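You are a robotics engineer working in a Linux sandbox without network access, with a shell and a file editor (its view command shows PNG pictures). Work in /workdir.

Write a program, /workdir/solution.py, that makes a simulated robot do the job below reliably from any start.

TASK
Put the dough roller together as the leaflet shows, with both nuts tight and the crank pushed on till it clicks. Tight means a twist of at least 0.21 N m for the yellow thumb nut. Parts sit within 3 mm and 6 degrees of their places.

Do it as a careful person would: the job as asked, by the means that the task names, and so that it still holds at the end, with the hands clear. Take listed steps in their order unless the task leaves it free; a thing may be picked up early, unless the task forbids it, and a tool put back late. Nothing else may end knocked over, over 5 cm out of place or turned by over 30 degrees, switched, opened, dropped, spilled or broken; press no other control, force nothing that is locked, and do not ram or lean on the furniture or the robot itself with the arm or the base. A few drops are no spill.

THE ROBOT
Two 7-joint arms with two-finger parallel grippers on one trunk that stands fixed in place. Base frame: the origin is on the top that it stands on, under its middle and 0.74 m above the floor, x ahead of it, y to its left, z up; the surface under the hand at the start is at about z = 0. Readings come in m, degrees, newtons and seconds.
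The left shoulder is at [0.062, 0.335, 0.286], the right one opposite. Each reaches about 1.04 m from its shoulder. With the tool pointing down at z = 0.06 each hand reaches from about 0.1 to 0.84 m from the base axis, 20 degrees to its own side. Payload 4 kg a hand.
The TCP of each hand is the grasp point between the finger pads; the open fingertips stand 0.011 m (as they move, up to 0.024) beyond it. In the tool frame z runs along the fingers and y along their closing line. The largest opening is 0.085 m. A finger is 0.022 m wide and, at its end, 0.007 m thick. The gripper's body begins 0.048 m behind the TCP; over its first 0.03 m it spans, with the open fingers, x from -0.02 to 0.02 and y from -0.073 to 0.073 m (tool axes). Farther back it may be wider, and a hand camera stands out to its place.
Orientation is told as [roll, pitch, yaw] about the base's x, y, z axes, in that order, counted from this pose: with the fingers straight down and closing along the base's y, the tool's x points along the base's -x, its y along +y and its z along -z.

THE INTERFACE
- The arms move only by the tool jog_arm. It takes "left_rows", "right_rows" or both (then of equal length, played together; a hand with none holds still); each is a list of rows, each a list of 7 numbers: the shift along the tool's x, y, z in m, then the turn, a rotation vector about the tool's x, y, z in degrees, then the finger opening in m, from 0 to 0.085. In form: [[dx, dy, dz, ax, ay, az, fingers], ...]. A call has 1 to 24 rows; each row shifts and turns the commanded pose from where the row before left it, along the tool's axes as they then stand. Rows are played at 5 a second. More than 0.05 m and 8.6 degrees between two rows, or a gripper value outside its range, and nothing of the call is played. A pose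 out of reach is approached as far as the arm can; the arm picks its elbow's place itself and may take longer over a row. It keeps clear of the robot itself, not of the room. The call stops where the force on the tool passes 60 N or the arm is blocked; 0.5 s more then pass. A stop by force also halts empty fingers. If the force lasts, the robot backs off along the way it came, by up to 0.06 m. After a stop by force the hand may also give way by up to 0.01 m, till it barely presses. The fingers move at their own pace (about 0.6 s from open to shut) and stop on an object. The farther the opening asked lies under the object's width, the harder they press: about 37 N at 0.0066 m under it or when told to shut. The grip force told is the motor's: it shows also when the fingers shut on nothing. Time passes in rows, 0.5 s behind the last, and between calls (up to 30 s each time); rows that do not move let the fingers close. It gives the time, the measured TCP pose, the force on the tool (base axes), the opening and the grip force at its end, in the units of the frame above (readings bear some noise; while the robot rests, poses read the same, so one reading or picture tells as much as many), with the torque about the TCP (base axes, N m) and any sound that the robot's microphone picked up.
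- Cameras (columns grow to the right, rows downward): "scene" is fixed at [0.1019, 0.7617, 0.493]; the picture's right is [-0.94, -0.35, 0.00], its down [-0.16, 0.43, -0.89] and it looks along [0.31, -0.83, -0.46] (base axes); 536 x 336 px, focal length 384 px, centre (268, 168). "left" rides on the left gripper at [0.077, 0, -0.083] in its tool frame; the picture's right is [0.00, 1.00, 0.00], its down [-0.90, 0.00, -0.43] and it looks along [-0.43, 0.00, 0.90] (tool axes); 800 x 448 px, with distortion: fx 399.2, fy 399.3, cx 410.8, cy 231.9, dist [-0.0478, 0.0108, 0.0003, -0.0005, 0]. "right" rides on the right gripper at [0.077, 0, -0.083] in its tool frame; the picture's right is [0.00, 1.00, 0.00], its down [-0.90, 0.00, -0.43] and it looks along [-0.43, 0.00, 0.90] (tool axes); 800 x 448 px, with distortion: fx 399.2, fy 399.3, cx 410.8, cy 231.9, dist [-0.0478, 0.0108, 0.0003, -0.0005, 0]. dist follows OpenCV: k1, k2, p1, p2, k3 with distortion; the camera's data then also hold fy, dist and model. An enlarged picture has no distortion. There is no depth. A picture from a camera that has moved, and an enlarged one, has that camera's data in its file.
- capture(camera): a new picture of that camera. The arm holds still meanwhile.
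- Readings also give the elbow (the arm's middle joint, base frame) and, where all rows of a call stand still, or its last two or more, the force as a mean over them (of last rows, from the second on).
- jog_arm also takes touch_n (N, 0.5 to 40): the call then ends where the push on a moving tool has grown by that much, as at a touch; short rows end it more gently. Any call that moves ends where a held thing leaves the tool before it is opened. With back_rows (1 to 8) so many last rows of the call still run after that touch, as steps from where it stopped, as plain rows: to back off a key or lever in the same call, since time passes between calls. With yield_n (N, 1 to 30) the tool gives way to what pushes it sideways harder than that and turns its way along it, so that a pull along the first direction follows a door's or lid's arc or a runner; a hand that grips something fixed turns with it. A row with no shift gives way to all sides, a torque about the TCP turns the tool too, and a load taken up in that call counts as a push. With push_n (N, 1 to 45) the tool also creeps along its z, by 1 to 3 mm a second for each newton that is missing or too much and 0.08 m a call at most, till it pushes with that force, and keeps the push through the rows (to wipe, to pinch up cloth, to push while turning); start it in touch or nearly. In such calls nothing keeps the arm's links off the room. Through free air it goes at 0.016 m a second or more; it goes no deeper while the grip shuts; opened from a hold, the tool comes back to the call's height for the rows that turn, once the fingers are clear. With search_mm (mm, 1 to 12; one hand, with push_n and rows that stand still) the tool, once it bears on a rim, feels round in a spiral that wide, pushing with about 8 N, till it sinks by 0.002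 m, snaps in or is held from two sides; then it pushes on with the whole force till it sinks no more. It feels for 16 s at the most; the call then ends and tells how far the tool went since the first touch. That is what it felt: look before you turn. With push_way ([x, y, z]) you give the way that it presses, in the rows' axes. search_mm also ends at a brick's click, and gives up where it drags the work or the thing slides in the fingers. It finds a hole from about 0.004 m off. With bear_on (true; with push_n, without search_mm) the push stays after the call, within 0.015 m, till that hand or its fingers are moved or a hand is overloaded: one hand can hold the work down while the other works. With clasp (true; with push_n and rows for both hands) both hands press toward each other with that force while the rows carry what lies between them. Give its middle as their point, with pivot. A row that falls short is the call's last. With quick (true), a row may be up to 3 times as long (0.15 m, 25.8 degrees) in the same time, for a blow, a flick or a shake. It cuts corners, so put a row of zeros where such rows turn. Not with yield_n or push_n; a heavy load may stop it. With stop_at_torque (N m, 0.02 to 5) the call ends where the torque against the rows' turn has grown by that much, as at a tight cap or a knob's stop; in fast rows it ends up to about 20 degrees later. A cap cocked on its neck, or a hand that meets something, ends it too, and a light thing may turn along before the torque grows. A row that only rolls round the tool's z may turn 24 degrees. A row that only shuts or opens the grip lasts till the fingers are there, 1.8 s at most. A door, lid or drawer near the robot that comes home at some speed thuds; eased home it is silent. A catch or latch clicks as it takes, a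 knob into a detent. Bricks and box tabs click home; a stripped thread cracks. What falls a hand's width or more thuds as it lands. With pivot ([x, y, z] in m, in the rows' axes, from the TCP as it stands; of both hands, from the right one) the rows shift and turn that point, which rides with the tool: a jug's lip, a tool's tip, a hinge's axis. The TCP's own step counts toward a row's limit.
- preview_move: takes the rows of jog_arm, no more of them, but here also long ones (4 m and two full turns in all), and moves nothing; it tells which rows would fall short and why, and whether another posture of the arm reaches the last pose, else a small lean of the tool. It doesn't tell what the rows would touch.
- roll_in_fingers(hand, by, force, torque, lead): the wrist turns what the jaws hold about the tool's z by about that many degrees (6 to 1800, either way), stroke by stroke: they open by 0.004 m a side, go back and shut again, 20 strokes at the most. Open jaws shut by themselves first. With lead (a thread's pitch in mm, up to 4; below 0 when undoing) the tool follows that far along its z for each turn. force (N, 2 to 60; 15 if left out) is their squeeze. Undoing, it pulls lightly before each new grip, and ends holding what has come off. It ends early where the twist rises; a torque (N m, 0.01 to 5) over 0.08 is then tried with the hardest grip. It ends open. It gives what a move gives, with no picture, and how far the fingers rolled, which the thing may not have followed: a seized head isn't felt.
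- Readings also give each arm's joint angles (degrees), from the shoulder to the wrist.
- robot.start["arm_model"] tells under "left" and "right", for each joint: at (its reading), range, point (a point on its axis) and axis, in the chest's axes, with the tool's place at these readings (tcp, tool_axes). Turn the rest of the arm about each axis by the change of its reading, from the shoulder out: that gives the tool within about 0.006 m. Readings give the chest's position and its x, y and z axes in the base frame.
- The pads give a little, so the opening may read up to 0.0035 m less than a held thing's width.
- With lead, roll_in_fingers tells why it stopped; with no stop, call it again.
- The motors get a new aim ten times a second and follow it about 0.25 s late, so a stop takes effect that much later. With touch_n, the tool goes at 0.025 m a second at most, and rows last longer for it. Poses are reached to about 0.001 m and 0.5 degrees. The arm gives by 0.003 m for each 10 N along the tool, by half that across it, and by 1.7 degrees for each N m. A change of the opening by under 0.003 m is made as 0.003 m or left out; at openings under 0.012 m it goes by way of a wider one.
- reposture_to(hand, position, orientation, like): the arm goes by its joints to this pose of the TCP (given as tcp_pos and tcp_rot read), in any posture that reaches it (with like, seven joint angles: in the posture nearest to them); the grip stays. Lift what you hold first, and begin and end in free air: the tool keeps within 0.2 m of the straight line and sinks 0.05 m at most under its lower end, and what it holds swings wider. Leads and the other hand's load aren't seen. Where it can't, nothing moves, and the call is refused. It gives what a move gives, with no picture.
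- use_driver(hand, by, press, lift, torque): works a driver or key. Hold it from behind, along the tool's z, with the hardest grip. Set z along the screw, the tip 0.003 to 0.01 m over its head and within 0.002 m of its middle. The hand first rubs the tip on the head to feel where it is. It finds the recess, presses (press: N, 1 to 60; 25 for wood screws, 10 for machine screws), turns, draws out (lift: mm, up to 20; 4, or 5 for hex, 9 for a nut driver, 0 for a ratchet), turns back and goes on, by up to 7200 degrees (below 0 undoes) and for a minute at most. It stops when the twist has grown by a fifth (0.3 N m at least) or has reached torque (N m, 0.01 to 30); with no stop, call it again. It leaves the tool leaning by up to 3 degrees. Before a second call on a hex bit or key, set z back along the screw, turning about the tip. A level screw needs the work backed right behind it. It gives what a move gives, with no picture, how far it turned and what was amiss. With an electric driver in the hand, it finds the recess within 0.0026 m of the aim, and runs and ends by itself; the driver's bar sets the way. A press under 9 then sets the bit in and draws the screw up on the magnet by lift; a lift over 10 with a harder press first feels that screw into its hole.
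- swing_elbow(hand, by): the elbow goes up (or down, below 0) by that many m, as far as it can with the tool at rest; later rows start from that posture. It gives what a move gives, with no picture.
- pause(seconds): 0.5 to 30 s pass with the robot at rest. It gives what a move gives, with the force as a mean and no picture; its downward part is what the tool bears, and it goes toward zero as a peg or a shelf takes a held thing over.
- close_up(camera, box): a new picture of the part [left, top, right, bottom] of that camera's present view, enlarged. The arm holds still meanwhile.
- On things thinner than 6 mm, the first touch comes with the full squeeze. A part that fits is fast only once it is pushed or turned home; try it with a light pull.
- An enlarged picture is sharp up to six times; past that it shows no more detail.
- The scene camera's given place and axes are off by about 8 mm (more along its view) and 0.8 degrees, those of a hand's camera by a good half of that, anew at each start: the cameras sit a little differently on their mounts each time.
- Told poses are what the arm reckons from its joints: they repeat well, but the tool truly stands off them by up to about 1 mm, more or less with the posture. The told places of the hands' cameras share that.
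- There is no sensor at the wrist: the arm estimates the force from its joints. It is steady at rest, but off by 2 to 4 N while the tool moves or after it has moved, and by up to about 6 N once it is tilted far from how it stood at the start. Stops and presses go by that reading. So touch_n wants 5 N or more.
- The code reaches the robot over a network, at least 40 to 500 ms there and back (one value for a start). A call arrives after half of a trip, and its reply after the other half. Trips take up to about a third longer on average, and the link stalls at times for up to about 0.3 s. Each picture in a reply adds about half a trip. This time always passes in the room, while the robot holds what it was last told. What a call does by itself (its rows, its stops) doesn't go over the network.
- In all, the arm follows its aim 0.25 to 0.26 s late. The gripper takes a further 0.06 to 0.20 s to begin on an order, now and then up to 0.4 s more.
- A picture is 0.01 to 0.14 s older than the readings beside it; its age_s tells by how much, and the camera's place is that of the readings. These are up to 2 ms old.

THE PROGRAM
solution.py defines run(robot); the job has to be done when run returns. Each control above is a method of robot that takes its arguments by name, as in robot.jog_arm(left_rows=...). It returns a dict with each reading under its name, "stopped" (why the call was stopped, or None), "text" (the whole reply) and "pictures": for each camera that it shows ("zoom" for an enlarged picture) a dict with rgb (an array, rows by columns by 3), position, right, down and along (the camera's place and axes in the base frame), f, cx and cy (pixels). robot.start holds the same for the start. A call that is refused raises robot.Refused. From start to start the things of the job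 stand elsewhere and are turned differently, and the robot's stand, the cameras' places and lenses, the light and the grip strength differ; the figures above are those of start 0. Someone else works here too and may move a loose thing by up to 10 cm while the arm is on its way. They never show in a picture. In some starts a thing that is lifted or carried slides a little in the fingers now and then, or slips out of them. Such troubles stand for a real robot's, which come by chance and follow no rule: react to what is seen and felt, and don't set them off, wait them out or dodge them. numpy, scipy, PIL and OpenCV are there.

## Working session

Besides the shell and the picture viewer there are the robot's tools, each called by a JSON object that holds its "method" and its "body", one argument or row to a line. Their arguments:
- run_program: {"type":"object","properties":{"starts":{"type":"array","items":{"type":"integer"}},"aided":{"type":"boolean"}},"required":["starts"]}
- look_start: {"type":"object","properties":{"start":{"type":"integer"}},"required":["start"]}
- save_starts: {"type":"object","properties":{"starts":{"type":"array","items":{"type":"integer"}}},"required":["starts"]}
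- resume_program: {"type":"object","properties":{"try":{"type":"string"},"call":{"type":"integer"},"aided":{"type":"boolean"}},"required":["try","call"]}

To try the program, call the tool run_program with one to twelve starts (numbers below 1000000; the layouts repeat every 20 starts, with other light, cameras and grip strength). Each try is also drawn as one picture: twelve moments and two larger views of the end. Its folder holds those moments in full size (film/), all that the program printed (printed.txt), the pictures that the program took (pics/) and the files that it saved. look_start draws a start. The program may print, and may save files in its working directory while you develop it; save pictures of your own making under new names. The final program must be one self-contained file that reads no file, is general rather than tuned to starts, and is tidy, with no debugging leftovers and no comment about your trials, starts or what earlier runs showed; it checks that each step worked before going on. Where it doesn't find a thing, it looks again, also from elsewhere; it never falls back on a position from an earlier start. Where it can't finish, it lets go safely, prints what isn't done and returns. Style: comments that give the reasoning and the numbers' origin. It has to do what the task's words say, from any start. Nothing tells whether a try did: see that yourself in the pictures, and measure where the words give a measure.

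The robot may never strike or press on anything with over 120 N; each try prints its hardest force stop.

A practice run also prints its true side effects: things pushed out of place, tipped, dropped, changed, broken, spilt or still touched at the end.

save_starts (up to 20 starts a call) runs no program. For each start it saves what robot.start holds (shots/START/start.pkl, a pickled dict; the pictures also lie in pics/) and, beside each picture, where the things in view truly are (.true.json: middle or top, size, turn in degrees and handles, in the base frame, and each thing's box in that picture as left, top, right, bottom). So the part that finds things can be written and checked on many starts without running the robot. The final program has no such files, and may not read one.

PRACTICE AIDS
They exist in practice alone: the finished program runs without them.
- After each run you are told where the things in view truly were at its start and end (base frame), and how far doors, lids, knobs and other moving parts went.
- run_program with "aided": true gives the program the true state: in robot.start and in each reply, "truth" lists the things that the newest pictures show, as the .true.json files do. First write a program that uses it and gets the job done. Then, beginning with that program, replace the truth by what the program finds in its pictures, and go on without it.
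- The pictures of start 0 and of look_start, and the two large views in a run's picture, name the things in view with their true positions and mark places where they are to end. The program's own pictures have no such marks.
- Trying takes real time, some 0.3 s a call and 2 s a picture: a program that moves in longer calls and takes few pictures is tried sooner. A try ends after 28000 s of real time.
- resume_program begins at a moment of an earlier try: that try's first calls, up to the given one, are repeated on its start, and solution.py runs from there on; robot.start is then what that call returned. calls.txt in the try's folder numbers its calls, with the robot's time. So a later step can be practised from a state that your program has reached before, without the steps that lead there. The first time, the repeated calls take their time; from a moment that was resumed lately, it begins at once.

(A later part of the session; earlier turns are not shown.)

```bash
cd /workdir && cat src/e_find.py
```

```text
# ---------------------------------------------------------------- finding things by colour and outline

def hues(rgb):
    """Red and blue against green, as logarithms: shade cancels out, and a colour cast only shifts them."""
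    logs = np.log(rgb + 8)
    return logs[..., [0, 2]] - logs[..., 1:2]


def table_hue(views):
    """The brown table fills most of the upper half of a picture from above."""
    return np.median(np.vstack([hues(view.rgb[60:280:3, 100:700:3]).reshape(-1, 2) for view in views]), axis=0)


NEUTRAL = {'white', 'steel', 'dark'}


def akin(*shades):
    """Whether light and shadow can make these shades look alike."""
    return len(set(shades)) == 1 or set(shades) <= NEUTRAL or set(shades) == {'yellow', 'wood'}


def colour_masks(view):
    """Which pixels have each shade. The limits lie in the gaps between the materials' hues, taken from the table's."""
    red, blue = np.moveaxis(hues(view.rgb) - view.table_hue, -1, 0)
    masks = {'green': (red < -0.32) & (blue < 0.22), 'blue': (blue > 0.3) & (red < -0.05),
             'red': (red > 0.28) & (blue > -0.35), 'yellow': (blue < -0.14) & (red + 0.45 * blue < -0.19),
             'table': (np.abs(red) < 0.12) & (np.abs(red + blue) < 0.09)}
    masks['yellow'] &= ~masks['green']
    masks['wood'] = (red + blue < -0.13) & (blue < -0.1) & ~masks['yellow'] & ~masks['green']
    masks['steel'] = masks['dark'] = (red < -0.11) & (red > -0.32) & (blue > -0.06) & (blue < 0.3)
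    # Even in shadow, white is brighter than 0.7 of the table; the dark handles are not.
    brightness = view.rgb[..., 1]
    masks['white'] = masks['steel'] & (brightness > 0.7 * np.median(np.append(brightness[masks['table']], 0)))
    return masks


def blobs(mask):
    """(area, middle pixel, mask) of each patch, the largest first."""
    mask = cv2.morphologyEx(mask.astype(np.uint8), cv2.MORPH_OPEN, np.ones((3, 3), np.uint8))
    mask = cv2.morphologyEx(mask, cv2.MORPH_CLOSE, np.ones((5, 5), np.uint8))
    _, labels, stats, middles = cv2.connectedComponentsWithStats(mask)
    for label in 1 + np.argsort(-stats[1:, cv2.CC_STAT_AREA]):
        yield stats[label, cv2.CC_STAT_AREA], middles[label], labels == label


class Stencil:
    """A shape's silhouette and a thin ring round it, drawn coarsely, to be laid over a colour mask."""

    def __init__(self, view, shape, pose, scale, shades):
        polygons = list(view.polygons(shape, pose))
        self.corner = np.floor(np.min([polygon.min(0) for polygon, _ in polygons], axis=0) * scale) - 4
        size = (np.max([polygon.max(0) for polygon, _ in polygons], axis=0) * scale - self.corner + 5).astype(int)
        whole = filled([polygon * scale - self.corner for polygon, _ in polygons], size)
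        self.inner = filled([polygon * scale - self.corner for polygon, shade in polygons if shade in shades], size)
        self.ring = cv2.dilate(whole, np.ones((7, 7), np.uint8)) - cv2.dilate(whole, np.ones((3, 3), np.uint8))


class Evidence:
    """Where one picture shows a shade, where it shows something else, and where it is blind."""

    def __init__(self, view, shade, screens):
        if view.masks is None:
            view.masks, view.robot_mask = colour_masks(view), view.paint_robot(0.002)
        view.screens = screens
        self.shades = NEUTRAL if shade in NEUTRAL else {shade}
        # The shade counts even over a known thing, unless that thing may have the same shade.
        covered, alike = (cv2.dilate(mask, np.ones((5, 5), np.uint8)) | view.robot_mask > 0
                          for mask in view.paint(screens, self.shades | {''}))
        self.view, self.mask = view, view.masks[shade] & ~alike
        blind = covered & ~self.mask
        self.layers = np.dstack([self.mask, ~blind]).astype(np.float32)

    def shows(self, shape, pose, share=0.33):
        """Whether that share of the shape or more would be in sight there."""
        return self.view.faces(shape, pose) and self.overlap(shape, [pose], 0)[0][1] > share

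    def overlap(self, shape, poses, reach):
        """Each pose slid level, by up to reach pixels, to where its silhouette covers the shade best: a list of
        (intersection over union, share in sight, pose)."""
        view = self.view
        depth = apply(inv(view.pose) @ poses[0], shape.middle)[2]
        # Some 50 cells across the shape are enough, and quick.
        scale = min(1.0, 25 * depth / (view.f * shape.radius))
        small = cv2.resize(self.layers, None, fx=scale, fy=scale, interpolation=cv2.INTER_AREA)
        reach, results = int(reach * scale), []
        for pose in poses:
            stencil = Stencil(view, shape, pose, scale, self.shades)
            cut = np.array([[1, 0, reach - stencil.corner[0]], [0, 1, reach - stencil.corner[1]]], np.float32)
            window = cv2.warpAffine(small, cut, np.add(stencil.inner.shape[::-1], 2 * reach), flags=cv2.INTER_NEAREST)
            hit, seen, spilt = (cv2.matchTemplate(window[..., layer].copy(), kernel.astype(np.float32), cv2.TM_CCORR)
                                for layer, kernel in ((0, stencil.inner), (1, stencil.inner), (0, stencil.ring)))
            area = max(float(stencil.inner.sum()), 1.0)
            # Hidden stretches count a little against a place, or a speck at the picture's rim would do.
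            score = hit / (seen + 2 * spilt + 0.2 * (area - seen))
            row, column = np.unravel_index(score.argmax(), score.shape)
            middle = apply(pose, shape.middle)
            moved = view.on_level(view.project(middle) + np.array([column - reach, row - reach]) / scale, middle[2])
            results.append((score[row, column], seen[row, column] / area, shift(*(moved - middle)) @ pose))
        return results


# score (0..1) is for colour and outline together, sharpness for the outline alone.
Sighting = collections.namedtuple('Sighting', 'score sharpness kind pose')


def judged(evidences, kind, pose, reach_mm, slack=spread(5, 0, 0, 8)):
    """The pose fitted to all pictures that show its place."""
    shape = kind.shape
    evidences = [each for each in evidences if each.shows(shape, pose)]
    if not evidences:
        return Sighting(0.0, 0.0, kind, pose)
    pose, sharpness = fit([each.view for each in evidences], shape, pose, slack, reach_mm, 150)
    overlaps, seen = np.array([each.overlap(shape, [pose], 0)[0][:2] for each in evidences]).T
    overlap = np.average(overlaps, weights=seen ** 2 + 1e-6)
    return Sighting(overlap * np.sqrt(sharpness * seen.max()), sharpness, kind, pose)


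def best_of(sightings):
    return max(sightings, key=lambda sighting: sighting.score)


def confirms(sighting):
    """Whether a part is where it is expected. Steel mirrors its surroundings, so a clear outline will do."""
    return sighting.score > 0.25 or sighting.sharpness > 0.55


def right_way_round(evidences, sighting):
    """The feed table and the steel roller look much the same either way round. Only the holes and the long stub tell,
    so the two ways are compared by how much of their outline lies on edges, less what does not."""
    kind, shape = sighting.kind, sighting.kind.shape
    turned = judged(evidences, kind, sighting.pose @ turn(z=180), 7)
    views = [each.view for each in evidences if each.shows(shape, sighting.pose)]
    kept, other = (sum((Match(view, shape, pose, 3, 5000).misfit(pose, 1.5)[1] - 0.2).sum() for view in views)
                   for pose in (sighting.pose, turned.pose))
    return turned if other > kept + 5 else sighting


def improved(evidences, sighting):
    """A fit may settle on a neighbouring edge or a reflection, and a long part's sides fit even where it is misplaced
    along them. So the fit is begun again from all round, far and then near, for as long as that does better."""
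    kind, radius = sighting.kind, sighting.kind.shape.radius
    for steps, yaws, reach in (((0.007, 0.017, 0.028), (0,), 5), ((0.003,), (0, 3, -3), 2)):
        for _ in range(5):
            if sighting.score > 0.68 and radius < 0.04 or sighting.sharpness > 0.6 and reach < 5:
                break
            pose = sighting.pose
            ways = [pose[:3, axis] * [side, side, 0]
                    for axis in range(3) for side in (1, -1) if tilt_of(pose, axis) > 45]
            best = best_of(judged(evidences, kind, nudged(pose, [*way * step, 0, 0, np.radians(yaw)]), reach)
                           for way in ways for step in steps for yaw in yaws if step < 0.6 * radius)
            if best.score < sighting.score + 0.01:
                break
            sighting = best
    return right_way_round(evidences, sighting) if kind in (FEED, STEEL) else sighting


def rejudged(evidences, kind, pose):
    """The best sighting about a pose."""
    return improved(evidences, judged(evidences, kind, pose, 6))


def slanted(evidences, sighting):
    """A fallen roller may lie higher or aslant, across its stand: the best sighting of that sort, if clearly better."""
    slack = spread(6, 8, 0, 8)
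    slack[3:, 3] = sighting.pose[:3, 0] * np.radians(6)
    best = best_of(judged(evidences, sighting.kind, raised(sighting.pose, by) @ turn(x=slant), 8, slack)
                   for by in (0, 0.012) for slant in (0, 8, -8, 16, -16))
    return best if best.sharpness > sighting.sharpness + 0.05 and best.score > sighting.score else sighting


def located(evidences, shape, poses):
    """(mean overlap, pose), the best first. Each picture gives the ray on which a pose's silhouette fits it best, and
    the pose is moved to where those rays meet."""
    results = []
    for pose, *found in zip(poses, *(evidence.overlap(shape, poses, 90) for evidence in evidences)):
        middle = apply(pose, shape.middle)
        normal, pull = 0.001 * np.eye(3), np.zeros(3)
        for evidence, (overlap, _, slid) in zip(evidences, found):
            eye = evidence.view.pose[:3, 3]
            ray = apply(slid, shape.middle) - eye
            across = overlap * (np.eye(3) - np.outer(ray, ray) / (ray @ ray))
            normal, pull = normal + across, pull + across @ (eye - middle)
        results.append((np.mean([overlap for overlap, _, _ in found]), shift(*np.linalg.solve(normal, pull)) @ pose))
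    return sorted(results, key=lambda result: -result[0])


def propped(evidences, kind, spot):
    """The best sighting of a part near the spot that may be propped on something, at any height and slant. From the
    flat poses that fit best, it is tipped step by step for as long as its silhouettes fit better."""
    shape, found = kind.shape, []
    flat = [pose for rest in kind.rests for pose in kind.poses_at(spot, rest)]
    for _, pose in located(evidences, shape, flat)[:6]:
        for angle in (16, 16, 12, 8, 8, 4):
            middle = shift(*apply(pose, shape.middle))
            turns = [np.zeros(3), *np.eye(3) * angle, *np.eye(3) * -angle]
            pose = located(evidences, shape, [middle @ turn(*by) @ inv(middle) @ pose for by in turns])[0][1]
        found.append(judged(evidences, kind, pose, 5, spread(4, 4, 6, 6)))
    return best_of(found)


def guesses(evidence, kind, rests, pixel, reach):
    """The likelier ways for a part of this kind to lie at that pixel."""
    trials = []
    for rest in rests:
        poses = kind.poses_at(evidence.view.on_level(pixel, apply(rest, kind.shape.middle)[2]), rest)
        # From near by a silhouette changes as it is slid, so the better ones are drawn and slid anew.
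        for keep in (8, 6, 4 if rest is rests[0] else 2):
            found = sorted(evidence.overlap(kind.shape, poses, reach), key=lambda result: -result[0])[:keep]
            poses = [pose for _, _, pose in found]
        trials += found
    least = max(0.3, max(overlap for overlap, _, _ in trials) - 0.15)
    found = [judged([evidence], kind, pose, 3 + 40 * kind.shape.radius)
             for overlap, _, pose in trials if overlap > least]
    least = max([0.2] + [0.7 * sighting.score for sighting in found])
    return [sighting for sighting in found if sighting.score > least]


def sightings(evidences, kind, rests, wanted, level=0.0):
    """What the pictures show of this kind, lying on that level, at the places that wanted(point) allows."""
    rests, single = [raised(rest, level) for rest in rests], []
    for evidence in evidences:
        for area, pixel, _ in itertools.takewhile(lambda blob: blob[0] > 40, blobs(evidence.mask)):
            view = evidence.view
            spot = view.on_level(pixel, level + 0.015)
            size = view.f * kind.shape.radius / max(apply(inv(view.pose), spot)[2], 0.05)
            # A silhouette covers from an eighth to most of the circle round its shape; patches may run together.
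            if 0.2 < area / size ** 2 < 12 and wanted(spot):
                single += guesses(evidence, kind, rests, pixel, max(0.5 * size, np.sqrt(area) - size))
    # A second picture settles what one leaves open, such as a roller's height or a corner taken for a block.
    tried = []
    for sighting in sorted(single, key=lambda sighting: -sighting.score):
        if not any(kind.same(sighting.pose, pose, 0.005, 10) for pose in tried):
            tried.append(sighting.pose)
    found = []
    for sighting in sorted((judged(evidences, kind, pose, 3) for pose in tried), key=lambda sighting: -sighting.score):
        if sighting.score > 0.23 and all(kind.offset(sighting.pose, better.pose)[0] > 0.6 * kind.shape.radius
                                         for better in found):
            found.append(improved(evidences, sighting))
    return [each for each in found if each.score > 0.25 and wanted(apply(each.pose, kind.shape.middle))]


def find_frame(view, shape=FRAME):
    """The frame is the largest green thing; shape includes what has been mounted on it."""
    evidence = Evidence(view, 'green', [])
    for area, pixel, _ in blobs(evidence.mask):
        if area > 3000:
            poses = [shift(*view.on_level(pixel, 0.03)[:2]) @ turn(z=yaw) for yaw in range(0, 360, 10)]
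            for _ in range(2):
                poses = [pose for _, _, pose in sorted(evidence.overlap(shape, poses, 40), key=lambda r: -r[0])[:6]]
            fits = [fit([view], shape, pose, spread(10, 6, 0.6, 5), 12) for pose in poses]
            pose, quality = max(fits, key=lambda found: found[1])
            return levelled(pose) if quality > 0.45 else None
        break
    return None


def find_leaflet(view):
    """The leaflet is the large pale patch beyond the parts; its lower edge tells where it stands."""
    mask = colour_masks(view)['steel'] & (view.paint_robot(0.008) == 0)
    for area, _, patch in blobs(mask):
        if area < 4000:
            break
        columns = np.flatnonzero(patch.any(0))
        lowest = patch.shape[0] - 1 - patch[::-1, columns].argmax(0)
        edge = view.on_level(np.column_stack([columns, lowest]), 0.003)[:, :2]
        # The longest straight stretch of the patch's near rim, tried for every degree of heading.
        best = None
        for yaw in range(-30, 31):
            local = edge @ turn(z=yaw)[:2, :2]
            on_line = local[np.abs(local[:, 0] - np.percentile(local[:, 0], 5)) < 0.004]
            if best is None or len(on_line) > len(best[1]):
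                best = yaw, on_line
        yaw, line = best
        if abs(np.ptp(line[:, 1]) - 2 * LEAFLET.half[1]) < 0.02:
            pose = turn(z=yaw) @ shift(line[:, 0].mean(), (line[:, 1].min() + line[:, 1].max()) / 2)
            return pose @ turn(y=LEAFLET_LEAN)
    return None


def table_limits(views):
    """(lowest, highest) x and y of the table's top, as far as the pictures show it."""
    xs, ys = np.arange(-0.2, 0.9, 0.005), np.arange(-0.9, 0.9, 0.005)
    grid = np.stack(np.meshgrid(xs, ys, [0.0], indexing='ij'), -1)[:, :, 0]
    brown = np.zeros(grid.shape[:2], bool)
    for view in views:
        pixels = view.project(grid)
        mask = colour_masks(view)['table'] & (view.paint_robot(0.002) == 0)
        brown |= view.inside(pixels) & (view.sample(mask.astype(np.float32), pixels) > 0.5)
    # Opening with a 35 mm square drops specks and stripes of like colour; the table is the largest patch left.
    _, _, top = next(blobs(cv2.morphologyEx(brown.astype(np.uint8), cv2.MORPH_OPEN, np.ones((7, 7), np.uint8))))
    rows, columns = xs[top.sum(1) > 30], ys[top.sum(0) > 30]
    return np.array([[rows[0], columns[0]], [rows[-1], columns[-1]]])
```

```bash
cd /workdir && cat src/i_hand.py src/j_job.py
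```

```text
# ---------------------------------------------------------------- taking and placing

class Moved(Trouble):
    """The part is no longer where it was seen."""


def grip_slack(tool, pose, mm, degrees):
    """Slack for fit: the pads hold a part flat between them, so it can only slide and swivel in their plane."""
    shifts, turns = tool[:3, :3] * [mm * MM, 0.4 * MM, mm * MM], tool[:3, :3] * np.radians([0.5, degrees, 0.5])
    return np.block([[shifts, np.cross(turns.T, pose[:3, 3] - tool[:3, 3]).T], [np.zeros((3, 3)), turns]])


class Handling:
    """One part's way from the table to its seat, for the parts that are simply lowered into it."""

    def __init__(self, survey, step, plan):
        self.survey, self.cell, self.step, self.plan = survey, survey.cell, step, plan
        self.arm, self.part, self.grip = plan.take.arm, plan.take.part, plan.take.grip
        self.kind = self.part.kind
        # The frame as this arm and its camera reckon it.
        self.frame = self.cell.frame
        # The poses by which the hand gets back to free air, the nearest last.
        self.way_out, self.helpers_way_out = [], []
        # Whether the part has left its place, whether it has been brought to the frame, and whether the hand has felt
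        # it go home there.
        self.shifted = self.brought = self.felt_home = False
        self.reseatings = 0

    def carry_out(self):
        """Tells whether the part is mounted; if not, it has been laid ready for another grip."""
        self.pick()
        self.shifted = True
        if self.plan.goal is None:
            self.set_down(self.plan.table_pose)
            return False
        self.approach()
        self.seat()
        self.withdraw()
        if not self.verify():
            raise Trouble(f'the {self.kind.name} is not in its seat')
        return True

    def recover(self):
        """After a trouble: free the hand and bring it clear. Tells whether the part is mounted after all."""
        arm = self.arm
        # Fingers that have lost a part take a moment to shut.
        self.cell.settle()
        if arm.load and arm.opening < 0.0015:
            self.survey.upset.add(self.kind)
            arm.load = None
        if arm.load and self.felt_home:
            self.let_go()
        if not arm.load and arm.order == 0:
            arm.set_opening(arm.opening + 2 * RELEASE)
        self.withdraw()
        if self.brought:
            self.survey.check_frame()
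        if arm.load:
            self.set_down(self.part.pose)
        return self.brought and self.part not in self.cell.loose and self.verify()

    # ---- on the table

    def enter(self, tool, newtons=10, step=0.005):
        """Go on among things, by feel, and remember the way back. Tells whether nothing was touched."""
        self.way_out.append(self.arm.pose)
        return self.arm.feel(tool, newtons, step)

    def withdraw(self):
        while self.way_out:
            self.arm.line(self.way_out.pop(), 0.012)

    def pick(self):
        cell, arm, part = self.cell, self.arm, self.part
        cell.take_turn(arm)
        arm.set_opening(self.grip.width + 2 * self.plan.take.clearance)
        cell.travel(arm, raised(part.pose @ self.grip.pose, HOVER))
        self.descend()
        # Someone may have moved it meanwhile. From so near the fingers hide much, so a doubt is settled from above.
        if not self.survey.still_there(arm.look(), part):
            self.withdraw()
            self.descend()
        cell.loose.remove(part)
        self.close()
        self.withdraw()
        self.see_load(arm.look(apply(arm.pose @ arm.held, self.kind.shape.corners)))
        self.check_grip()

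    def descend(self):
        """Look at the part from just above it, and bring the open fingers down round it."""
        arm, part, planned = self.arm, self.part, self.part.pose
        self.survey.notice([arm.look()], part)
        if part not in self.cell.loose or not self.kind.same(part.pose, planned, 0.005, 6):
            raise Moved(f'the {self.kind.name} lies otherwise than it seemed')
        tool = part.pose @ self.grip.pose
        self.way_out = [raised(tool, HOVER + 0.01)]
        arm.line(raised(tool, 0.045))
        if not arm.feel(tool, 10, 0.005):
            part.doubtful = True
            raise Trouble(f'the fingers met something beside the {self.kind.name}')

    def close(self):
        self.arm.set_opening(0)
        self.check_grip()
        self.arm.load, self.arm.held = self.part, inv(self.grip.pose)

    def holding(self):
        # The pads give by up to 3.5 mm.
        return -0.0045 < self.arm.opening - self.grip.width < 0.002

    def check_grip(self):
        if not self.holding():
            raise Trouble(f'the {self.kind.name} is not between the fingers as meant')

    def let_go(self):
        self.arm.set_opening(self.grip.width + 2 * RELEASE)
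        self.arm.load = None

    def see_load(self, view):
        """Measure how the part sits in the fingers. It may have slid down, so the fit is begun lower as well; then
        from all round, in case it has settled on a neighbouring edge."""
        arm, tool = self.arm, self.arm.pose
        view.screens = self.cell.bodies()

        def fitted(start, reach_mm):
            return fit([view], self.kind.shape, start, grip_slack(tool, start, 2.5, 3), reach_mm)

        pose, quality = fitted(tool @ arm.held, 4)
        slides = [shift(z=-slid) for slid in (0.005, 0.01)]
        swivels = [tool @ shift(x) @ turn(y=angle) @ inv(tool) for x in (0, 0.002, -0.002) for angle in (0, 3, -3)]
        for moves, reach_mm in ((slides, 4), (swivels, 1.5)):
            best = max((fitted(move @ pose, reach_mm) for move in moves), key=lambda found: found[1])
            if best[1] > quality + 0.05:
                pose, quality = best
        arm.held = inv(tool) @ pose

    def set_down(self, pose):
        arm, part = self.arm, self.part
        self.cell.travel(arm, raised(pose @ inv(arm.held), HOVER))
        self.see_load(arm.look(apply(arm.pose @ arm.held, self.kind.shape.corners)))
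        tool = pose @ inv(arm.held)
        self.way_out = [raised(tool, HOVER)]
        arm.line(raised(tool, 0.03))
        arm.feel(raised(tool, -0.002), 7, 0.003)
        part.pose, part.doubtful = pose, self.kind.rank(pose) != self.kind.rank(part.pose) or not self.holding()
        self.let_go()
        self.cell.loose.append(part)
        self.withdraw()
        self.survey.notice([arm.look()], part)

    # ---- at the frame

    def see_both(self):
        """The part and the frame in one picture, so that the camera's and the arm's errors are the same for both."""
        arm = self.arm
        corners = apply(arm.pose @ arm.held, self.kind.shape.corners)
        margins = itertools.product((-0.02, 0.02), (-0.02, 0.02), (0, -0.03))
        view = arm.look(np.vstack([corners + margin for margin in margins]))
        self.check_grip()
        self.see_load(view)
        if not self.see_frame(view):
            self.see_frame(arm.look())

    def see_frame(self, view):
        """Tells whether the picture holds enough of the frame's outline to go by."""
        view.screens = [part.body for part in self.cell.mounted] + [(self.kind.shape, self.arm.pose @ self.arm.held)]
        if len(outline(view, FRAME, self.frame)[0]) < 25:
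            return False
        frame, quality = fit([view], FRAME, self.frame, spread(2, 0.7, 0.1, 0.3), 4)
        if quality < 0.3:
            raise Trouble('the frame is not where it was')
        self.frame = frame
        return True

    def tool_for(self, offset_mm):
        return self.frame @ at(*offset_mm) @ self.plan.goal @ inv(self.arm.held)

    def off_seat(self):
        """How far (mm, frame's axes) the held part is from its seat."""
        return ((inv(self.frame) @ self.arm.pose @ self.arm.held)[:3, 3] - self.plan.goal[:3, 3]) / MM

    def approach(self):
        first, *others = self.step.waypoints
        self.cell.travel(self.arm, self.tool_for(first))
        self.brought = True
        self.see_both()
        self.arm.line(self.tool_for(first), 0.01)
        for waypoint in others:
            if not self.enter(self.tool_for(waypoint)):
                raise Trouble(f'the {self.kind.name} did not get to its seat')
            self.see_both()
            self.arm.home_in(self.tool_for(waypoint))

    def insert(self, offset_mm, way, short_mm):
        """Bring the part along that way (frame's axes) to this offset, or so much short of its seat at least.

        The clearances are about as small as the arm's errors, so it may catch on a rim and need feeling in."""
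        def arrived():
            self.check_grip()
            return -self.off_seat() @ way < short_mm

        self.way_out.append(self.arm.pose)
        for _ in range(3):
            self.arm.feel(self.tool_for(offset_mm), 9)
            if arrived():
                return
            self.arm.press(self.frame[:3, :3] @ way, 10, search_mm=3)
            if arrived():
                return
        raise Trouble(f'the {self.kind.name} stuck on its way in')

    def seat(self):
        slide = self.plan.slide / MM
        self.insert((0, 0, slide or -2), -Z, max(slide + 2.5, self.step.slide))
        self.let_go()
        self.felt_home = True

    # ---- checking

    def likely_poses(self):
        """Where the part may be, in the frame's axes: in its seat, or stuck above it."""
        return [at(0, 0, z) @ self.plan.goal for z in np.arange(0, self.step.waypoints[-1][2], 7)]

    def inspect(self):
        """The part's pose in the frame's axes, as pictures from the side show it, or None."""
        cell, kind, goal = self.cell, self.kind, self.plan.goal
        middle = apply(cell.frame @ goal, kind.shape.middle)
        facing = heading(cell.frame) - 90 * (np.sign(goal[1, 3]) or self.arm.side)
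        poses = [vantage(middle, 0.22 + kind.shape.radius, facing + swing, elevation)
                 for elevation in (40, 55) for swing in (30, -30, 0, 60, -60)]
        window = cube(middle, kind.shape.radius + 0.025)
        views = (view for arm in (self.arm, cell.other(self.arm)) for view in self.survey.look_from(arm, poses, window))
        empty = 0
        for view in itertools.islice(views, 5):
            view.screens = [part.body for part in cell.mounted] + [(kind.shape, cell.frame @ goal)]
            frame, quality = fit([view], FRAME, cell.frame, spread(3, 0.7, 0.1, 0.7), 8)
            if quality > 0.4:
                cell.move_frame(frame)
                evidences = [Evidence(view, kind.shade, cell.bodies())]
                found = [judged(evidences, kind, frame @ pose, 5, spread(2, 3, 2, 2)) for pose in self.likely_poses()]
                best = max(found, key=lambda sighting: sighting.score + sighting.sharpness)
                if best.score + best.sharpness > 0.65:
                    return inv(frame) @ best.pose
                empty += evidences[0].shows(kind.shape, best.pose) and best.score + best.sharpness < 0.4
            # Two pictures of an empty seat outweigh what the hand has felt.
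            if empty == 2:
                self.felt_home = False
                break
        return None

    def in_place(self, pose):
        # A picture places a part to about 1.5 mm; one that has caught on something is off by far more.
        return self.kind.same(pose, self.plan.goal, 0.004, 6)

    def verify(self):
        """Tells whether the part is mounted; one that is seen short of its seat is taken again and seated."""
        while (pose := self.inspect()) is not None and not self.in_place(pose):
            self.reseatings += 1
            if self.reseatings > 3:
                raise Hopeless(f'the {self.kind.name} does not go home')
            self.reseat(pose)
        if pose is None and not self.felt_home:
            self.survey.upset.add(self.kind)
            return False
        self.part.pose = self.cell.frame @ self.plan.goal
        self.cell.mounted.append(self.part)
        return True

    def reseat(self, pose):
        cell, arm = self.cell, self.arm
        self.frame, self.felt_home = cell.frame, False
        tool = cell.frame @ pose @ self.grip.pose
        cell.take_turn(arm)
        arm.set_opening(self.grip.width + 2 * RELEASE)
        cell.travel(arm, self.frame @ at(*self.step.waypoints[0]) @ self.plan.goal @ self.grip.pose)
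        if not (self.enter(tool @ shift(z=-0.03)) and self.enter(tool)):
            raise Trouble(f'the fingers do not get at the {self.kind.name}')
        self.close()
        self.seat()
        self.withdraw()


class Dragging(Handling):
    """A fallen part that no grip fits, as it lies against something, is drawn out under the shut fingertips."""

    def carry_out(self):
        arm, part = self.arm, self.part
        tool, way = part.pose @ self.grip.pose, (self.plan.table_pose - part.pose)[:3, 3]
        self.cell.take_turn(arm)
        arm.set_opening(0)
        self.cell.travel(arm, tool @ shift(z=-HOVER))
        # From here on it is unsure where and how it lies.
        part.doubtful = True
        if self.enter(tool @ shift(z=-0.01), 7):
            arm.feel(raised(tool, -0.008), 6, 0.003)
        # 8 N: twice what the force reading may be off by, and the pads hold better than the table.
        arm.jog(arm.rows(shift(*way) @ arm.pose, 0.004), push_n=8, push_way=(-Z @ arm.pose[:3, :3]).tolist())
        self.way_out = [shift(*way) @ tool @ shift(z=-HOVER)]
        part.pose = self.plan.table_pose
        self.survey.last_seen[self.kind] = part.middle
        self.withdraw()
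        return False


class Screwing(Handling):
    """A thumb nut: M8, so 1.25 mm a turn. The thread takes it 7.5 mm above the plate."""

    PITCH, THREAD = 1.25, 7.5

    def roll(self, degrees, torque):
        """Tells whether the twist rose to the torque."""
        arm = self.arm
        reply = self.cell.act('roll_in_fingers', hand=arm.name, by=degrees, lead=self.PITCH, torque=torque)
        arm.order = arm.opening
        self.way_out = [raised(arm.pose, 0.05)]
        if 'nothing' in (reply['stopped'] or ''):
            raise Trouble('the nut has come off its stud')
        return 'twist' in (reply['stopped'] or '')

    def seat(self):
        self.insert((0, 0, 0), -Z, self.THREAD + 2.5)
        # Perched on the stud's chamfer, 1.5 mm too high, it would topple as the fingers open. So it is felt in.
        for _ in range(3):
            self.arm.press(-Z, 10, search_mm=2)
            if self.off_seat()[2] < self.THREAD + 1:
                break
        self.check_grip()
        self.arm.load = None
        # It runs down with some 0.05 N m, in six turns.
        if not any(self.roll(720, 0.15) for _ in range(4)):
            raise Trouble('the nut does not come down on the plate')
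        # Above some 0.4 N m the pads slip on the knob, which does no harm; a second try proves what it holds.
        self.roll(40, 0.35)
        if not any(self.roll(20, torque) for torque in (0.27, 0.23)):
            raise Trouble('the nut does not hold the twist asked for')
        self.felt_home = True

    def in_place(self, pose):
        return self.felt_home and super().in_place(pose)


class Cranking(Handling):
    """The crank falls off the shaft till it has clicked, so it is pushed home in the grip. The frame slides at some
    25 N, which is not much more than the click may take, so the other hand holds it down meanwhile."""

    PLAY = 2.5 * MM

    def seat(self):
        arm = self.arm
        self.cell.sounds.clear()
        self.insert((0, -1, 0), Y, 5)
        self.hold_down()
        self.push_home()
        self.way_out = [arm.pose @ shift(z=-0.04)]
        # The push has moved the roller to the end of its play between the blocks: draw it back to the middle.
        arm.home_in(shift(*self.frame[:3, 1] * -self.PLAY) @ arm.pose)
        self.let_go()

    def hold_down(self):
        """Press on the top plate's handle with the other hand's shut fingers, leaning away from the crank."""
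        cell, helper = self.cell, self.cell.other(self.arm)
        # It keeps clear of all the postures in which the crank is pushed on and let go.
        stops = [self.arm.solve(self.tool_for((0, along, 0)) @ shift(z=-lift))
                 for along in (5, -35) for lift in (0, 0.04)]
        others = np.vstack([self.arm.outline_balls()]
                           + [np.vstack(self.arm.balls(joints)) for joints in stops if joints is not None])
        rated = []
        for lean, yaw in itertools.product((0, 15, 30), range(0, 360, 45)):
            tool = (self.frame @ at(SLOT_X, 12, POST_TOP + HANDLE_TOP) @ turn(x=-lean) @ turn(z=yaw) @ TOOL_DOWN
                    @ shift(z=-fingertip(0)))
            if helper.solve(tool) is not None and (joints := helper.solve(raised(tool, 0.04))) is not None:
                gap = cell.gap(helper, joints, cell.bodies(), others, 0.0)
                rated.append((min(gap, 0.02) - lean / 10000, tool))
        merit, tool = max(rated, key=lambda found: found[0], default=(0, None))
        if merit > 0.005:
            helper.set_opening(0)
            cell.travel(helper, raised(tool, 0.04))
            self.helpers_way_out = [raised(tool, 0.04)]
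            helper.feel(raised(tool, -0.006), 7)
            helper.press(-Z, 25, bear_on=True)

    def push_home(self):
        way = self.frame[:3, 1]
        # The wrist gives no more than some 30 N in this posture.
        for newtons in (16, 21, 26, 30):
            self.arm.press(way, newtons)
            self.felt_home = any('snap' in sound or 'click' in sound for sound in self.cell.sounds)
            # Farther than this, the frame is sliding.
            if self.felt_home or self.off_seat()[1] > 12:
                break
        self.arm.press(way, 2)
        if not self.felt_home:
            raise Trouble('the crank did not click')

    def withdraw(self):
        super().withdraw()
        while self.helpers_way_out:
            self.cell.other(self.arm).line(self.helpers_way_out.pop(), 0.012)

    def likely_poses(self):
        """Once let go, it swings down by its own weight."""
        return [at(SLOT_X, CRANK_SEAT, LOWER_AXIS) @ turn(y=angle) for angle in range(-60, 61, 10)]

    def in_place(self, pose):
        return self.felt_home and np.linalg.norm(pose[:3, 3] - self.plan.goal[:3, 3]) < 0.004

    def reseat(self, pose):
        raise Hopeless('the crank does not sit where it should')


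# ---------------------------------------------------------------- the job

TRIES = 16
# A picture that shows next to nothing can make a fit break down; that is met like any other trouble.
TROUBLES = (Trouble, ValueError, cv2.error)


def mount(survey, step):
    """Do one step of the leaflet, starting afresh after each trouble."""
    cell, failures, handling, misses = survey.cell, collections.Counter(), None, 0
    for _ in range(TRIES):
        try:
            if handling:
                # A part that has been lost is first looked for where the hand was.
                survey.last_seen[handling.kind] = handling.arm.pose[:3, 3]
                if handling.recover():
                    return
            handling = None
            plan = Planner(cell, step, failures).best(survey.parts(step.kind), balked=misses >= 3)
            manner = {NUT: Screwing, CRANK: Cranking}.get(step.kind, Handling) if plan.take.grip.width else Dragging
            handling = manner(survey, step, plan)
            if handling.carry_out():
                return
            failures[handling.kind] += 1
            handling, misses = None, 0
        except Hopeless:
            raise
        except TROUBLES as trouble:
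            print(f'Trouble: {trouble}.')
            if handling:
                for culprit in (handling.arm, (handling.arm, id(handling.grip))):
                    failures[culprit] += 0.2 if isinstance(trouble, Moved) else 1
                misses = 0 if handling.shifted else misses + 1
    if not (handling and handling.recover()):
        raise Trouble(f'the {step.kind.name} could not be mounted')


def clear_hands(cell):
    """Park both arms. A part that could not be put anywhere is first lowered till it rests on something."""
    for arm in cell.arms:
        try:
            if arm.load:
                above = arm.pose
                arm.feel(raised(above, -above[2, 3]), 7)
                arm.load = None
                arm.set_opening(arm.opening + 2 * RELEASE)
                arm.line(above, 0.012)
            cell.send_home(arm)
        except Trouble as trouble:
            print(f'Trouble: {trouble}.')


def run(robot):
    cell, done = Cell(robot), 0
    try:
        survey = Survey(cell)
        survey.begin()
        for step in STEPS:
            mount(survey, step)
            done += 1
        print('The dough roller is put together.')
    except TROUBLES as trouble:
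        print(f'Stopped: {trouble}. Not mounted:', ', '.join(step.kind.name for step in STEPS[done:]))
    clear_hands(cell)
```

```bash
cd /workdir && cat src/h_plan.py src/f_cell.py
```

```text
# ---------------------------------------------------------------- choosing a hand and a grip

# How to take a part: clearance is how far the fingers open beyond it on either side.
Take = collections.namedtuple('Take', 'cost arm part grip clearance')
# Where to bring it: to a goal in the frame, to be let go that high above it; or else to a pose on the table.
Plan = collections.namedtuple('Plan', 'cost take goal slide table_pose')
# How high the hand stays above a part to look at it, and how far each finger opens to let one go.
HOVER, RELEASE = 0.07, 0.004


def points_down(tool):
    """Whether the hand can work on the table so. Its closing line must be about level, or it would push things away."""
    return tool[2, 2] < -0.45 and abs(tool[2, 1]) < 0.15


def cheapest(choices):
    return min(filter(None, choices), key=lambda choice: choice.cost, default=None)


class Planner:
    """Rates the ways to do one step, as things stand. A cost of 1 is about as bad as a lean of 25 degrees."""

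    def __init__(self, cell, step, failures):
        self.cell, self.step, self.failures = cell, step, failures
        # The other arm waits at its parking place meanwhile.
        self.others = {cell.other(arm): np.vstack(arm.balls(arm.solve(arm.park), WIDE)) for arm in cell.arms}
        self.seatings, self.onwards = {}, {}

    def gap(self, arm, tool, opening, bodies):
        """How far the arm keeps from everything with its tool there; -1 where that is out of reach."""
        joints = arm.solve(tool)
        return -1.0 if joints is None else self.cell.gap(arm, joints, bodies, self.others[arm], opening, tool)

    @staticmethod
    def posture_cost(arm, tool):
        """An upright hand near its shoulder is placed most exactly, and joints at their limits cannot correct."""
        joints = arm.solve(tool)
        room = np.minimum(joints - arm.LOWEST, arm.HIGHEST - joints).min()
        return (tilt_of(tool) / 25) ** 2 + max(12 - room, 0) / 6 + np.linalg.norm(tool[:2, 3] - arm.shoulder[:2])

    def take(self, arm, part, pose, grip):
        """How to take the part, or set it down, at that pose on the table; None where it can't be done."""
        tool = pose @ grip.pose
        if not points_down(tool) or arm.solve(tool) is None:
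            return None
        hand, bodies, takes = placed(tool, hand_balls(round(grip.width / MM))), self.cell.bodies(part), []
        if (hand[:, 2] - hand[:, 3]).min() < apply(pose, part.kind.shape.corners)[:, 2].min() + 1.5 * MM:
            return None
        for clearance in (0.010, 0.005):
            gap, opening = 0.1, min(grip.width + 2 * clearance, WIDE)
            for height in (0, 0.025, 0.05, HOVER + 0.01):
                gap = min(gap, self.gap(arm, raised(tool, height), opening, bodies)) if gap > 0.003 else gap
            if gap > 0.003:
                cost = self.posture_cost(arm, tool) + max(0.015 - gap, 0) / 0.004 + (0.010 - clearance) / 0.005
                takes.append(Take(cost + 3 * self.failures[arm, id(grip)], arm, part, grip, clearance))
            if not -0.008 < gap < 0.015:
                break
        return cheapest(takes)

    def seating(self, arm, grip):
        """The best (cost, goal, slide) for a part that is held so, or None."""
        if (arm, id(grip)) not in self.seatings:
            rated = [found for goal in self.step.goals if (found := self.rate_goal(arm, grip, goal))]
            self.seatings[arm, id(grip)] = min(rated, key=lambda found: found[0], default=None)
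        return self.seatings[arm, id(grip)]

    def rate_goal(self, arm, grip, goal):
        frame, bodies = self.cell.frame, self.cell.bodies()
        tools = [frame @ at(*waypoint) @ goal @ grip.pose for waypoint in self.step.waypoints]
        gap = min(self.gap(arm, tool, grip.width, bodies) for tool in tools)
        for slide in np.arange(0, self.step.slide + 1, 2) * MM if gap > 0.003 else ():
            tool = raised(frame @ goal @ grip.pose, slide)
            if min(self.gap(arm, tool, grip.width + spare, bodies) for spare in (2 * RELEASE, 0)) > 0.0025:
                return self.posture_cost(arm, tool) + slide / 0.015 + max(0.010 - gap, 0) / 0.004, goal, slide
        return None

    def direct(self, part, pose):
        """The best way to take the part from that pose straight to its seat, or None."""
        plans = []
        for arm, grip in itertools.product(self.cell.arms, part.kind.grips):
            if (take := self.take(arm, part, pose, grip)) and (seating := self.seating(arm, grip)):
                plans.append(Plan(take.cost + seating[0], take, *seating[1:], None))
        return cheapest(plans)

    def free_spots(self, arm, part):
        """Places with room for the part and an open hand: at a handy distance from the shoulder, and at a greater
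        one, where the hand can also lean back."""
        grid = np.array([(x, y, 0.02) for x in np.arange(0.12, 0.52, 0.02) for y in np.arange(-0.6, 0.61, 0.02)])
        grid = grid[[self.cell.on_table(point, 0.16) for point in grid]]
        room = np.min([shape.distance(pose, grid) for shape, pose in self.cell.bodies(part)], axis=0)
        room -= part.kind.shape.radius
        reach = np.linalg.norm(grid[:, :2] - arm.shoulder[:2], axis=1)
        way, spots = np.linalg.norm(grid - part.middle, axis=1), []
        for wanted in (0.38, 0.38, 0.48, 0.58, 0.58):
            merit = np.minimum(room, 0.08) - 0.3 * np.abs(reach - wanted) - 0.03 * way
            if room.max() > 0.01:
                spots.append(grid[np.where(room > 0.01, merit, -1).argmax(), :2])
                room[np.linalg.norm(grid[:, :2] - spots[-1], axis=1) < 0.07] = 0
        return spots

    def layings(self, take, rest):
        """(cost, pose, pose once settled) of the ways to set the part down in the open, on that rest.

        The wrist can seldom turn a part by a full quarter turn; the last of it is left to the part's weight."""
        arm, part, shape = take.arm, take.part, take.part.kind.shape
        # Of the rest's look-alikes, the one in which the hand points down most.
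        rest = min((rest @ twin for twin in part.kind.twins), key=lambda alike: (alike @ take.grip.pose)[2, 2])
        rest = shift(*-apply(rest, shape.middle)[:2]) @ rest
        tool = rest @ take.grip.pose
        tips = [(tip, pose) for tip in (0, 12, -12, 24, -24)
                if (pose := tipped(shape, rest, tool[:3, 1], tip)) is not None
                and (tip == 0 or tilt_of(pose @ take.grip.pose) < tilt_of(tool) > 35)]
        places = [shift(*spot) @ turn(z=yaw) for spot in self.free_spots(arm, part) for yaw in range(0, 360, 30)]
        return [(down.cost + abs(tip) / 6, place @ pose, place @ rest) for place in places for tip, pose in tips
                if (down := self.take(arm, part, place @ pose, take.grip))]

    def onward(self, part, pose):
        """Roughly what it will cost to go on from that pose: to the seat, or by a turn to a better rest."""
        kind, key = part.kind, (part, pose.tobytes())
        if key not in self.onwards:
            if kind in ROLLERS or kind.rank(pose) == 0:
                costs = [plan.cost for plan in [self.direct(part, pose)] if plan]
            else:
                turns = [(grip, rest @ grip.pose) for grip in kind.spare_grips for rest in kind.rests[:kind.rank(pose)]]
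                costs = [10 + take.cost + (tilt_of(tool) / 25) ** 2 for grip, tool in turns if points_down(tool)
                         for arm in self.cell.arms if (take := self.take(arm, part, pose, grip))]
            self.onwards[key] = min(costs, default=np.inf)
        return self.onwards[key]

    def via_table(self, part, ranks):
        """The best way to set the part down on the first of these rests that it can be turned to."""
        kind, plans = part.kind, []
        takes = [take for arm, grip in itertools.product(self.cell.arms, kind.grips + kind.spare_grips)
                 if (take := self.take(arm, part, part.pose, grip))]
        for rank in ranks:
            for take in sorted(takes, key=lambda take: take.cost):
                if plans and take.cost > cheapest(plans).take.cost + 3:
                    break
                layings = self.layings(take, kind.rests[-1 if kind in ROLLERS else rank])
                for cost, pose, settled in sorted(layings, key=lambda laying: laying[0])[:20]:
                    if kind is self.step.kind:
                        cost += self.onward(part, settled)
                    if cost < np.inf:
                        plans.append(Plan(take.cost + cost, take, None, 0.0, pose))
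            if plans:
                break
        return cheapest(plans)

    def handier(self, part):
        """Set it down where it can be taken to its seat, or at least turn it to a better rest."""
        return self.via_table(part, range(max(part.kind.rank(part.pose), 1)))

    def aside(self, part, wanted):
        """Make room: move a wanted part, or one beside it, into the open as it lies."""
        distance = min(gap_to_bodies(placed(part.pose, part.kind.balls), [other.body]) for other in wanted)
        if distance < 0.06 and (plan := self.via_table(part, [part.kind.rank(part.pose)])):
            return plan._replace(cost=plan.take.cost + max(distance, 0) / 0.01 + 5 * self.failures[part.kind])
        return None

    def ways_out(self, part):
        """(room at its end, shift) of the straight ways along which the part can slide, the roomiest first."""
        bodies = self.cell.bodies(part) + self.cell.walls
        columns = np.vstack([beads(arm.shoulder * [1, 1, 0], arm.shoulder, 0.05) for arm in self.cell.arms])

        def room(way):
            balls = placed(shift(*way) @ part.pose, part.kind.balls)
            return min(gap_to_bodies(balls, bodies), gap_to_balls(balls, columns))

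        # Lifted by 5 mm, it is clear of what it lies on; it may graze what it touches now.
        lift, ways = 0.005 * Z, []
        least = min(room(lift), 0.003) - 0.002
        for bearing in range(0, 360, 15):
            along = turn(z=bearing)[:3, 0]
            # Crosswise, a roller would only roll from under the fingers.
            if part.kind not in ROLLERS or abs(along @ part.pose[:3, 1]) > 0.9:
                steps = [along * length for length in np.arange(0.01, 0.101, 0.01)]
                free = itertools.takewhile(lambda way: room(way + lift) > least, steps)
                ends = [(min(room(way), 0.06) - 0.1 * way @ along, way) for way in list(free)[2:]
                        if self.cell.on_table(part.middle + way, 0.06)]
                ways += sorted(ends, key=lambda end: -end[0])[:1]
        return sorted(ways, key=lambda way: -way[0])

    def drag(self, part):
        """The best way to draw the part into the open under the shut fingertips; the plan's grip has no width."""
        top, bodies, ways, plans = part.top, self.cell.bodies(part), self.ways_out(part), []
        slants = [(0, 0), *itertools.product((20, 35, 50, 65), range(0, 360, 90))]
        for arm, bearing, (lean, spin) in itertools.product(self.cell.arms, range(0, 360, 15), slants):
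            tool = turn(z=bearing) @ turn(y=lean) @ turn(z=spin) @ TOOL_DOWN
            # Leaning fingertips touch with their lowest edge.
            balls = placed(tool, hand_balls(0))
            bottoms = balls[:, :3] - balls[:, 3:] * Z
            tool[:3, 3] = top - bottoms[bottoms[:, 2] < bottoms[:, 2].min() + 0.5 * MM].mean(0)

            def clear(way):
                return all(self.gap(arm, shift(*way * share) @ tool @ shift(z=-back), 0.0, bodies) > 0.003
                           for share, back in ((0, 0), (0, 0.03), (0, HOVER), (0.3, 0), (0.6, 0), (1, 0), (1, HOVER)))

            if clear(np.zeros(3)) and (found := next((each for each in ways if clear(each[1])), None)):
                cost = self.posture_cost(arm, tool) + (0.06 - found[0]) / 0.015 + self.failures[arm]
                take = Take(cost, arm, part, Grip(inv(part.pose) @ tool, 0.0), 0.0)
                plans.append(Plan(3 + cost + 5 * self.failures[part.kind], take, None, 0.0,
                                  shift(*found[1]) @ part.pose))
        return cheapest(plans)

    def best(self, parts, balked=False):
        """balked: whether the part has escaped the fingers time and again, so that it had better be shifted first."""
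        if not parts:
            raise Hopeless(f'the {self.step.kind.name} is nowhere to be seen')
        plan = ((balked and cheapest(map(self.drag, parts)))
                or cheapest(self.direct(part, part.pose) for part in parts) or cheapest(map(self.handier, parts))
                or cheapest([*(self.aside(part, parts) for part in self.cell.loose), *map(self.drag, parts)]))
        if plan is None:
            raise Hopeless(f'no hand can take the {self.step.kind.name} as it lies')
        return plan


# ---------------------------------------------------------------- the workplace

# The mast between the arms (mm): its round foot, its neck, its bracket and its pole, which leans back by 12 degrees.
MAST = Shape([*[box((-x, x), (-y, y), (0, 48)) for x, y in ((47, 30), (30, 47), (40, 40))],
              box((-38, 38), (-28, 28), (48, 85)), box((-130, 74), (-27, 27), (84, 108)),
              *[box((-15 - 0.21 * z, 36 - 0.21 * z), (-16, 16), (z, z + 140)) for z in range(108, 800, 140)]])


class Cell:
    """The robot, and what is known of the things around it."""

    def __init__(self, robot):
        self.robot, self.reading, self.still = robot, robot.start, False
        self.arms = [Arm(self, name) for name in ('left', 'right')]
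        self.frame = self.table = None
        self.walls, self.fixtures = [], [(MAST, np.eye(4))]
        self.loose, self.mounted, self.sounds = [], [], []

    def act(self, control, **arguments):
        try:
            self.reading = getattr(self.robot, control)(**arguments)
        except self.robot.Refused as refusal:
            raise Trouble(f'{control} was refused: {refusal}') from refusal
        self.still = False
        if self.reading.get('heard'):
            self.sounds.append(str(self.reading['heard']))
        return self.reading

    def settle(self):
        """The arm creeps for a second after a move, and a picture is older than its readings."""
        if not self.still:
            self.act('pause', seconds=1.2)
            self.still = True

    def other(self, arm):
        return self.arms[arm is self.arms[0]]

    def bodies(self, without=None):
        frame = [] if self.frame is None else [(FRAME, self.frame)]
        return self.fixtures + frame + [part.body for part in self.loose + self.mounted if part is not without]

    def move_frame(self, pose):
        for part in self.mounted:
            part.pose = levelled(pose) @ inv(self.frame) @ part.pose
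        self.frame = levelled(pose)

    def assembly(self):
        """The frame with all that has been mounted, as one shape."""
        added = [Solid(apply(inv(self.frame) @ part.pose, solid.corners) / MM, solid.rounding / MM, solid.shade)
                 for part in self.mounted for solid in part.kind.shape.solids]
        return Shape(FRAME.solids + added)

    def set_table(self, limits):
        """The walls rise where the table ends, on the right and on the far side."""
        self.table = limits
        right, far = limits[0, 1] / MM, limits[1, 0] / MM
        self.walls = [(Shape([box((-1000, 1000), (right - 200, right), (0, 1500)),
                              box((far, far + 200), (-1000, 1000), (0, 1500))]), np.eye(4))]
        for arm in self.arms:
            arm.park_at(max(arm.side * 0.47, limits[0, 1] + 0.14))

    def on_table(self, point, margin=0.015):
        return np.all(point[:2] > self.table[0] + margin) and np.all(point[:2] < self.table[1] - margin)

    def gap(self, arm, joints, bodies, others, opening=None, tool=None):
        """How far the arm at these joints keeps from the bodies, from the other arm's balls and from itself."""
        near, far, hand = arm.balls(joints, opening, tool)
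        # The links' outlines are known less well than the hand's, hence 10 mm more for them. The column's lower part
        # stands still, so a thing may lie against it.
        links = np.vstack([near[near[:, 2] > 0.2], far]) + [0, 0, 0, 0.01]
        whole = np.vstack([links, hand])
        return min(gap_to_bodies(whole, bodies + self.walls), gap_to_balls(whole, others) - 0.01,
                   gap_to_balls(hand, near) - 0.01, (far[:, 2] - far[:, 3]).min() - 0.01)

    def passing_gap(self, arm, joints, bodies, others):
        """The gap of the arm and its load on their way, the table included, and where the tool is then."""
        tool = arm.chain(joints)[2]
        near, _, hand = arm.balls(joints, tool=tool)
        gap = min(self.gap(arm, joints, bodies, others), (hand[:, 2] - hand[:, 3]).min())
        if arm.load:
            load = placed(tool @ arm.held, arm.load.kind.balls)
            gap = min(gap, gap_to_bodies(load, bodies + self.walls), gap_to_balls(load, np.vstack([others, near])),
                      load[:, 2].min())
        return gap, tool[:3, 3]

    @staticmethod
    def detours(arm, start, goal):
        """Postures to go round things by: over either end, and drawn in high above the table between them."""
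        stops = [arm.solve(arm.park)]
        for end in (start, goal):
            stops += [arm.solve(raised(arm.chain(end)[2], by)) for by in (0.04, 0.1, 0.2, 0.3)]
            stops.append(end - arm.senses * [0, 10, 0, 0, 0, 0, 0])
        drawn_in = ((0.45, 0.32), (0.3, 0.32), (0.35, 0.45), (0.17, 0.42))
        for share, (reach, z) in itertools.product((0, 0.5, 1), drawn_in):
            between = start + share * (goal - start)
            bearing = turn(z=between[0] * arm.senses[0])
            stop = arm.solve(shift(*arm.shoulder[:2], z) @ bearing @ shift(reach) @ turn(z=180) @ TOOL_DOWN)
            if stop is not None:
                stops += [np.append(stop[:6], between[6]), np.append(stop[:4], between[4:])]
        return [stop for stop in stops if stop is not None]

    def route(self, arm, target):
        """The postures by which the arm best gets through free air to the target, or None."""
        if (goal := arm.solve(target)) is None:
            return None
        bodies, others = self.bodies(), self.other(arm).outline_balls()
        stops = np.array([arm.joints, goal, *self.detours(arm, arm.joints, goal)])
        places = [arm.chain(joints)[2][:3, 3] for joints in stops]
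        ends = [self.passing_gap(arm, joints, bodies, others) for joints in stops[:2]]

        def free(joints, margin):
            # Near an end that is tighter than the margin, the way may be as tight.
            gap, place = self.passing_gap(arm, joints, bodies, others)
            allowed = [at_end - 0.003 + 4 * margin * np.linalg.norm(place - end) for at_end, end in ends]
            return gap >= min(margin, *allowed) and off_singular(joints) > min(8, off_singular(stops[0]) - 1)

        @functools.cache
        def clear(first, second, margin):
            turns = np.abs(stops[second] - stops[first])
            way = np.linspace(stops[first], stops[second], int(turns[:6].max() / 2 + turns[6] / 12) + 2)
            return all(free(joints, margin) for offset in range(4) for joints in way[offset::4])

        # 30 mm leave room for a load that hangs askew; less is taken only where there is no other way.
        for margin in (0.03, 0.018, 0.008):
            # A swing takes two seconds, and one more for each 20 degrees; the tool's way counts too, so that it stays
            # short and low. Legs are checked as they come up.
            costs = 2 + cdist(stops, stops, 'chebyshev') / 20 + cdist(places, places) / 0.05
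            while (following := dijkstra(costs, indices=1, return_predecessors=True)[1])[0] >= 0:
                path = [0]
                while path[-1] != 1:
                    path.append(following[path[-1]])
                legs = sorted(map(sorted, itertools.pairwise(path)))
                if (leg := next((leg for leg in legs if not clear(*leg, margin)), None)) is None:
                    return stops[path[1:]]
                costs[leg, leg[::-1]] = 0
        return None

    def reach(self, arm, target):
        """Bring the hand to the target if there is a way; tells whether there was."""
        if (stops := self.route(arm, target)) is None:
            return False
        for joints in stops:
            if np.abs(joints - arm.joints).max() > 3:
                arm.swing(joints)
        if np.linalg.norm(arm.pose[:3, 3] - target[:3, 3]) > 0.003:
            arm.line(target)
        return True

    def travel(self, arm, target):
        if not self.reach(arm, target):
            raise Trouble(f'no clear way for the {arm.name} hand')

    def send_home(self, arm):
        if np.linalg.norm(arm.pose[:3, 3] - arm.park[:3, 3]) > 0.02:
            self.travel(arm, arm.park)

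    def take_turn(self, arm):
        """One arm works at a time; the other waits at its side."""
        self.send_home(self.other(arm))

    def unfold(self):
        """From any starting posture to the parking places, above the 0.27 m of the leaflet."""
        for arm in self.arms:
            arm.line(raised(arm.pose, max(0.39 - arm.pose[2, 3], 0)))
        # The hand that is farther out to its side goes first, so that it is out of the other's way.
        for arm in sorted(self.arms, key=lambda arm: -arm.side * arm.pose[1, 3]):
            arm.reposture(arm.park, arm.solve(arm.park))
```

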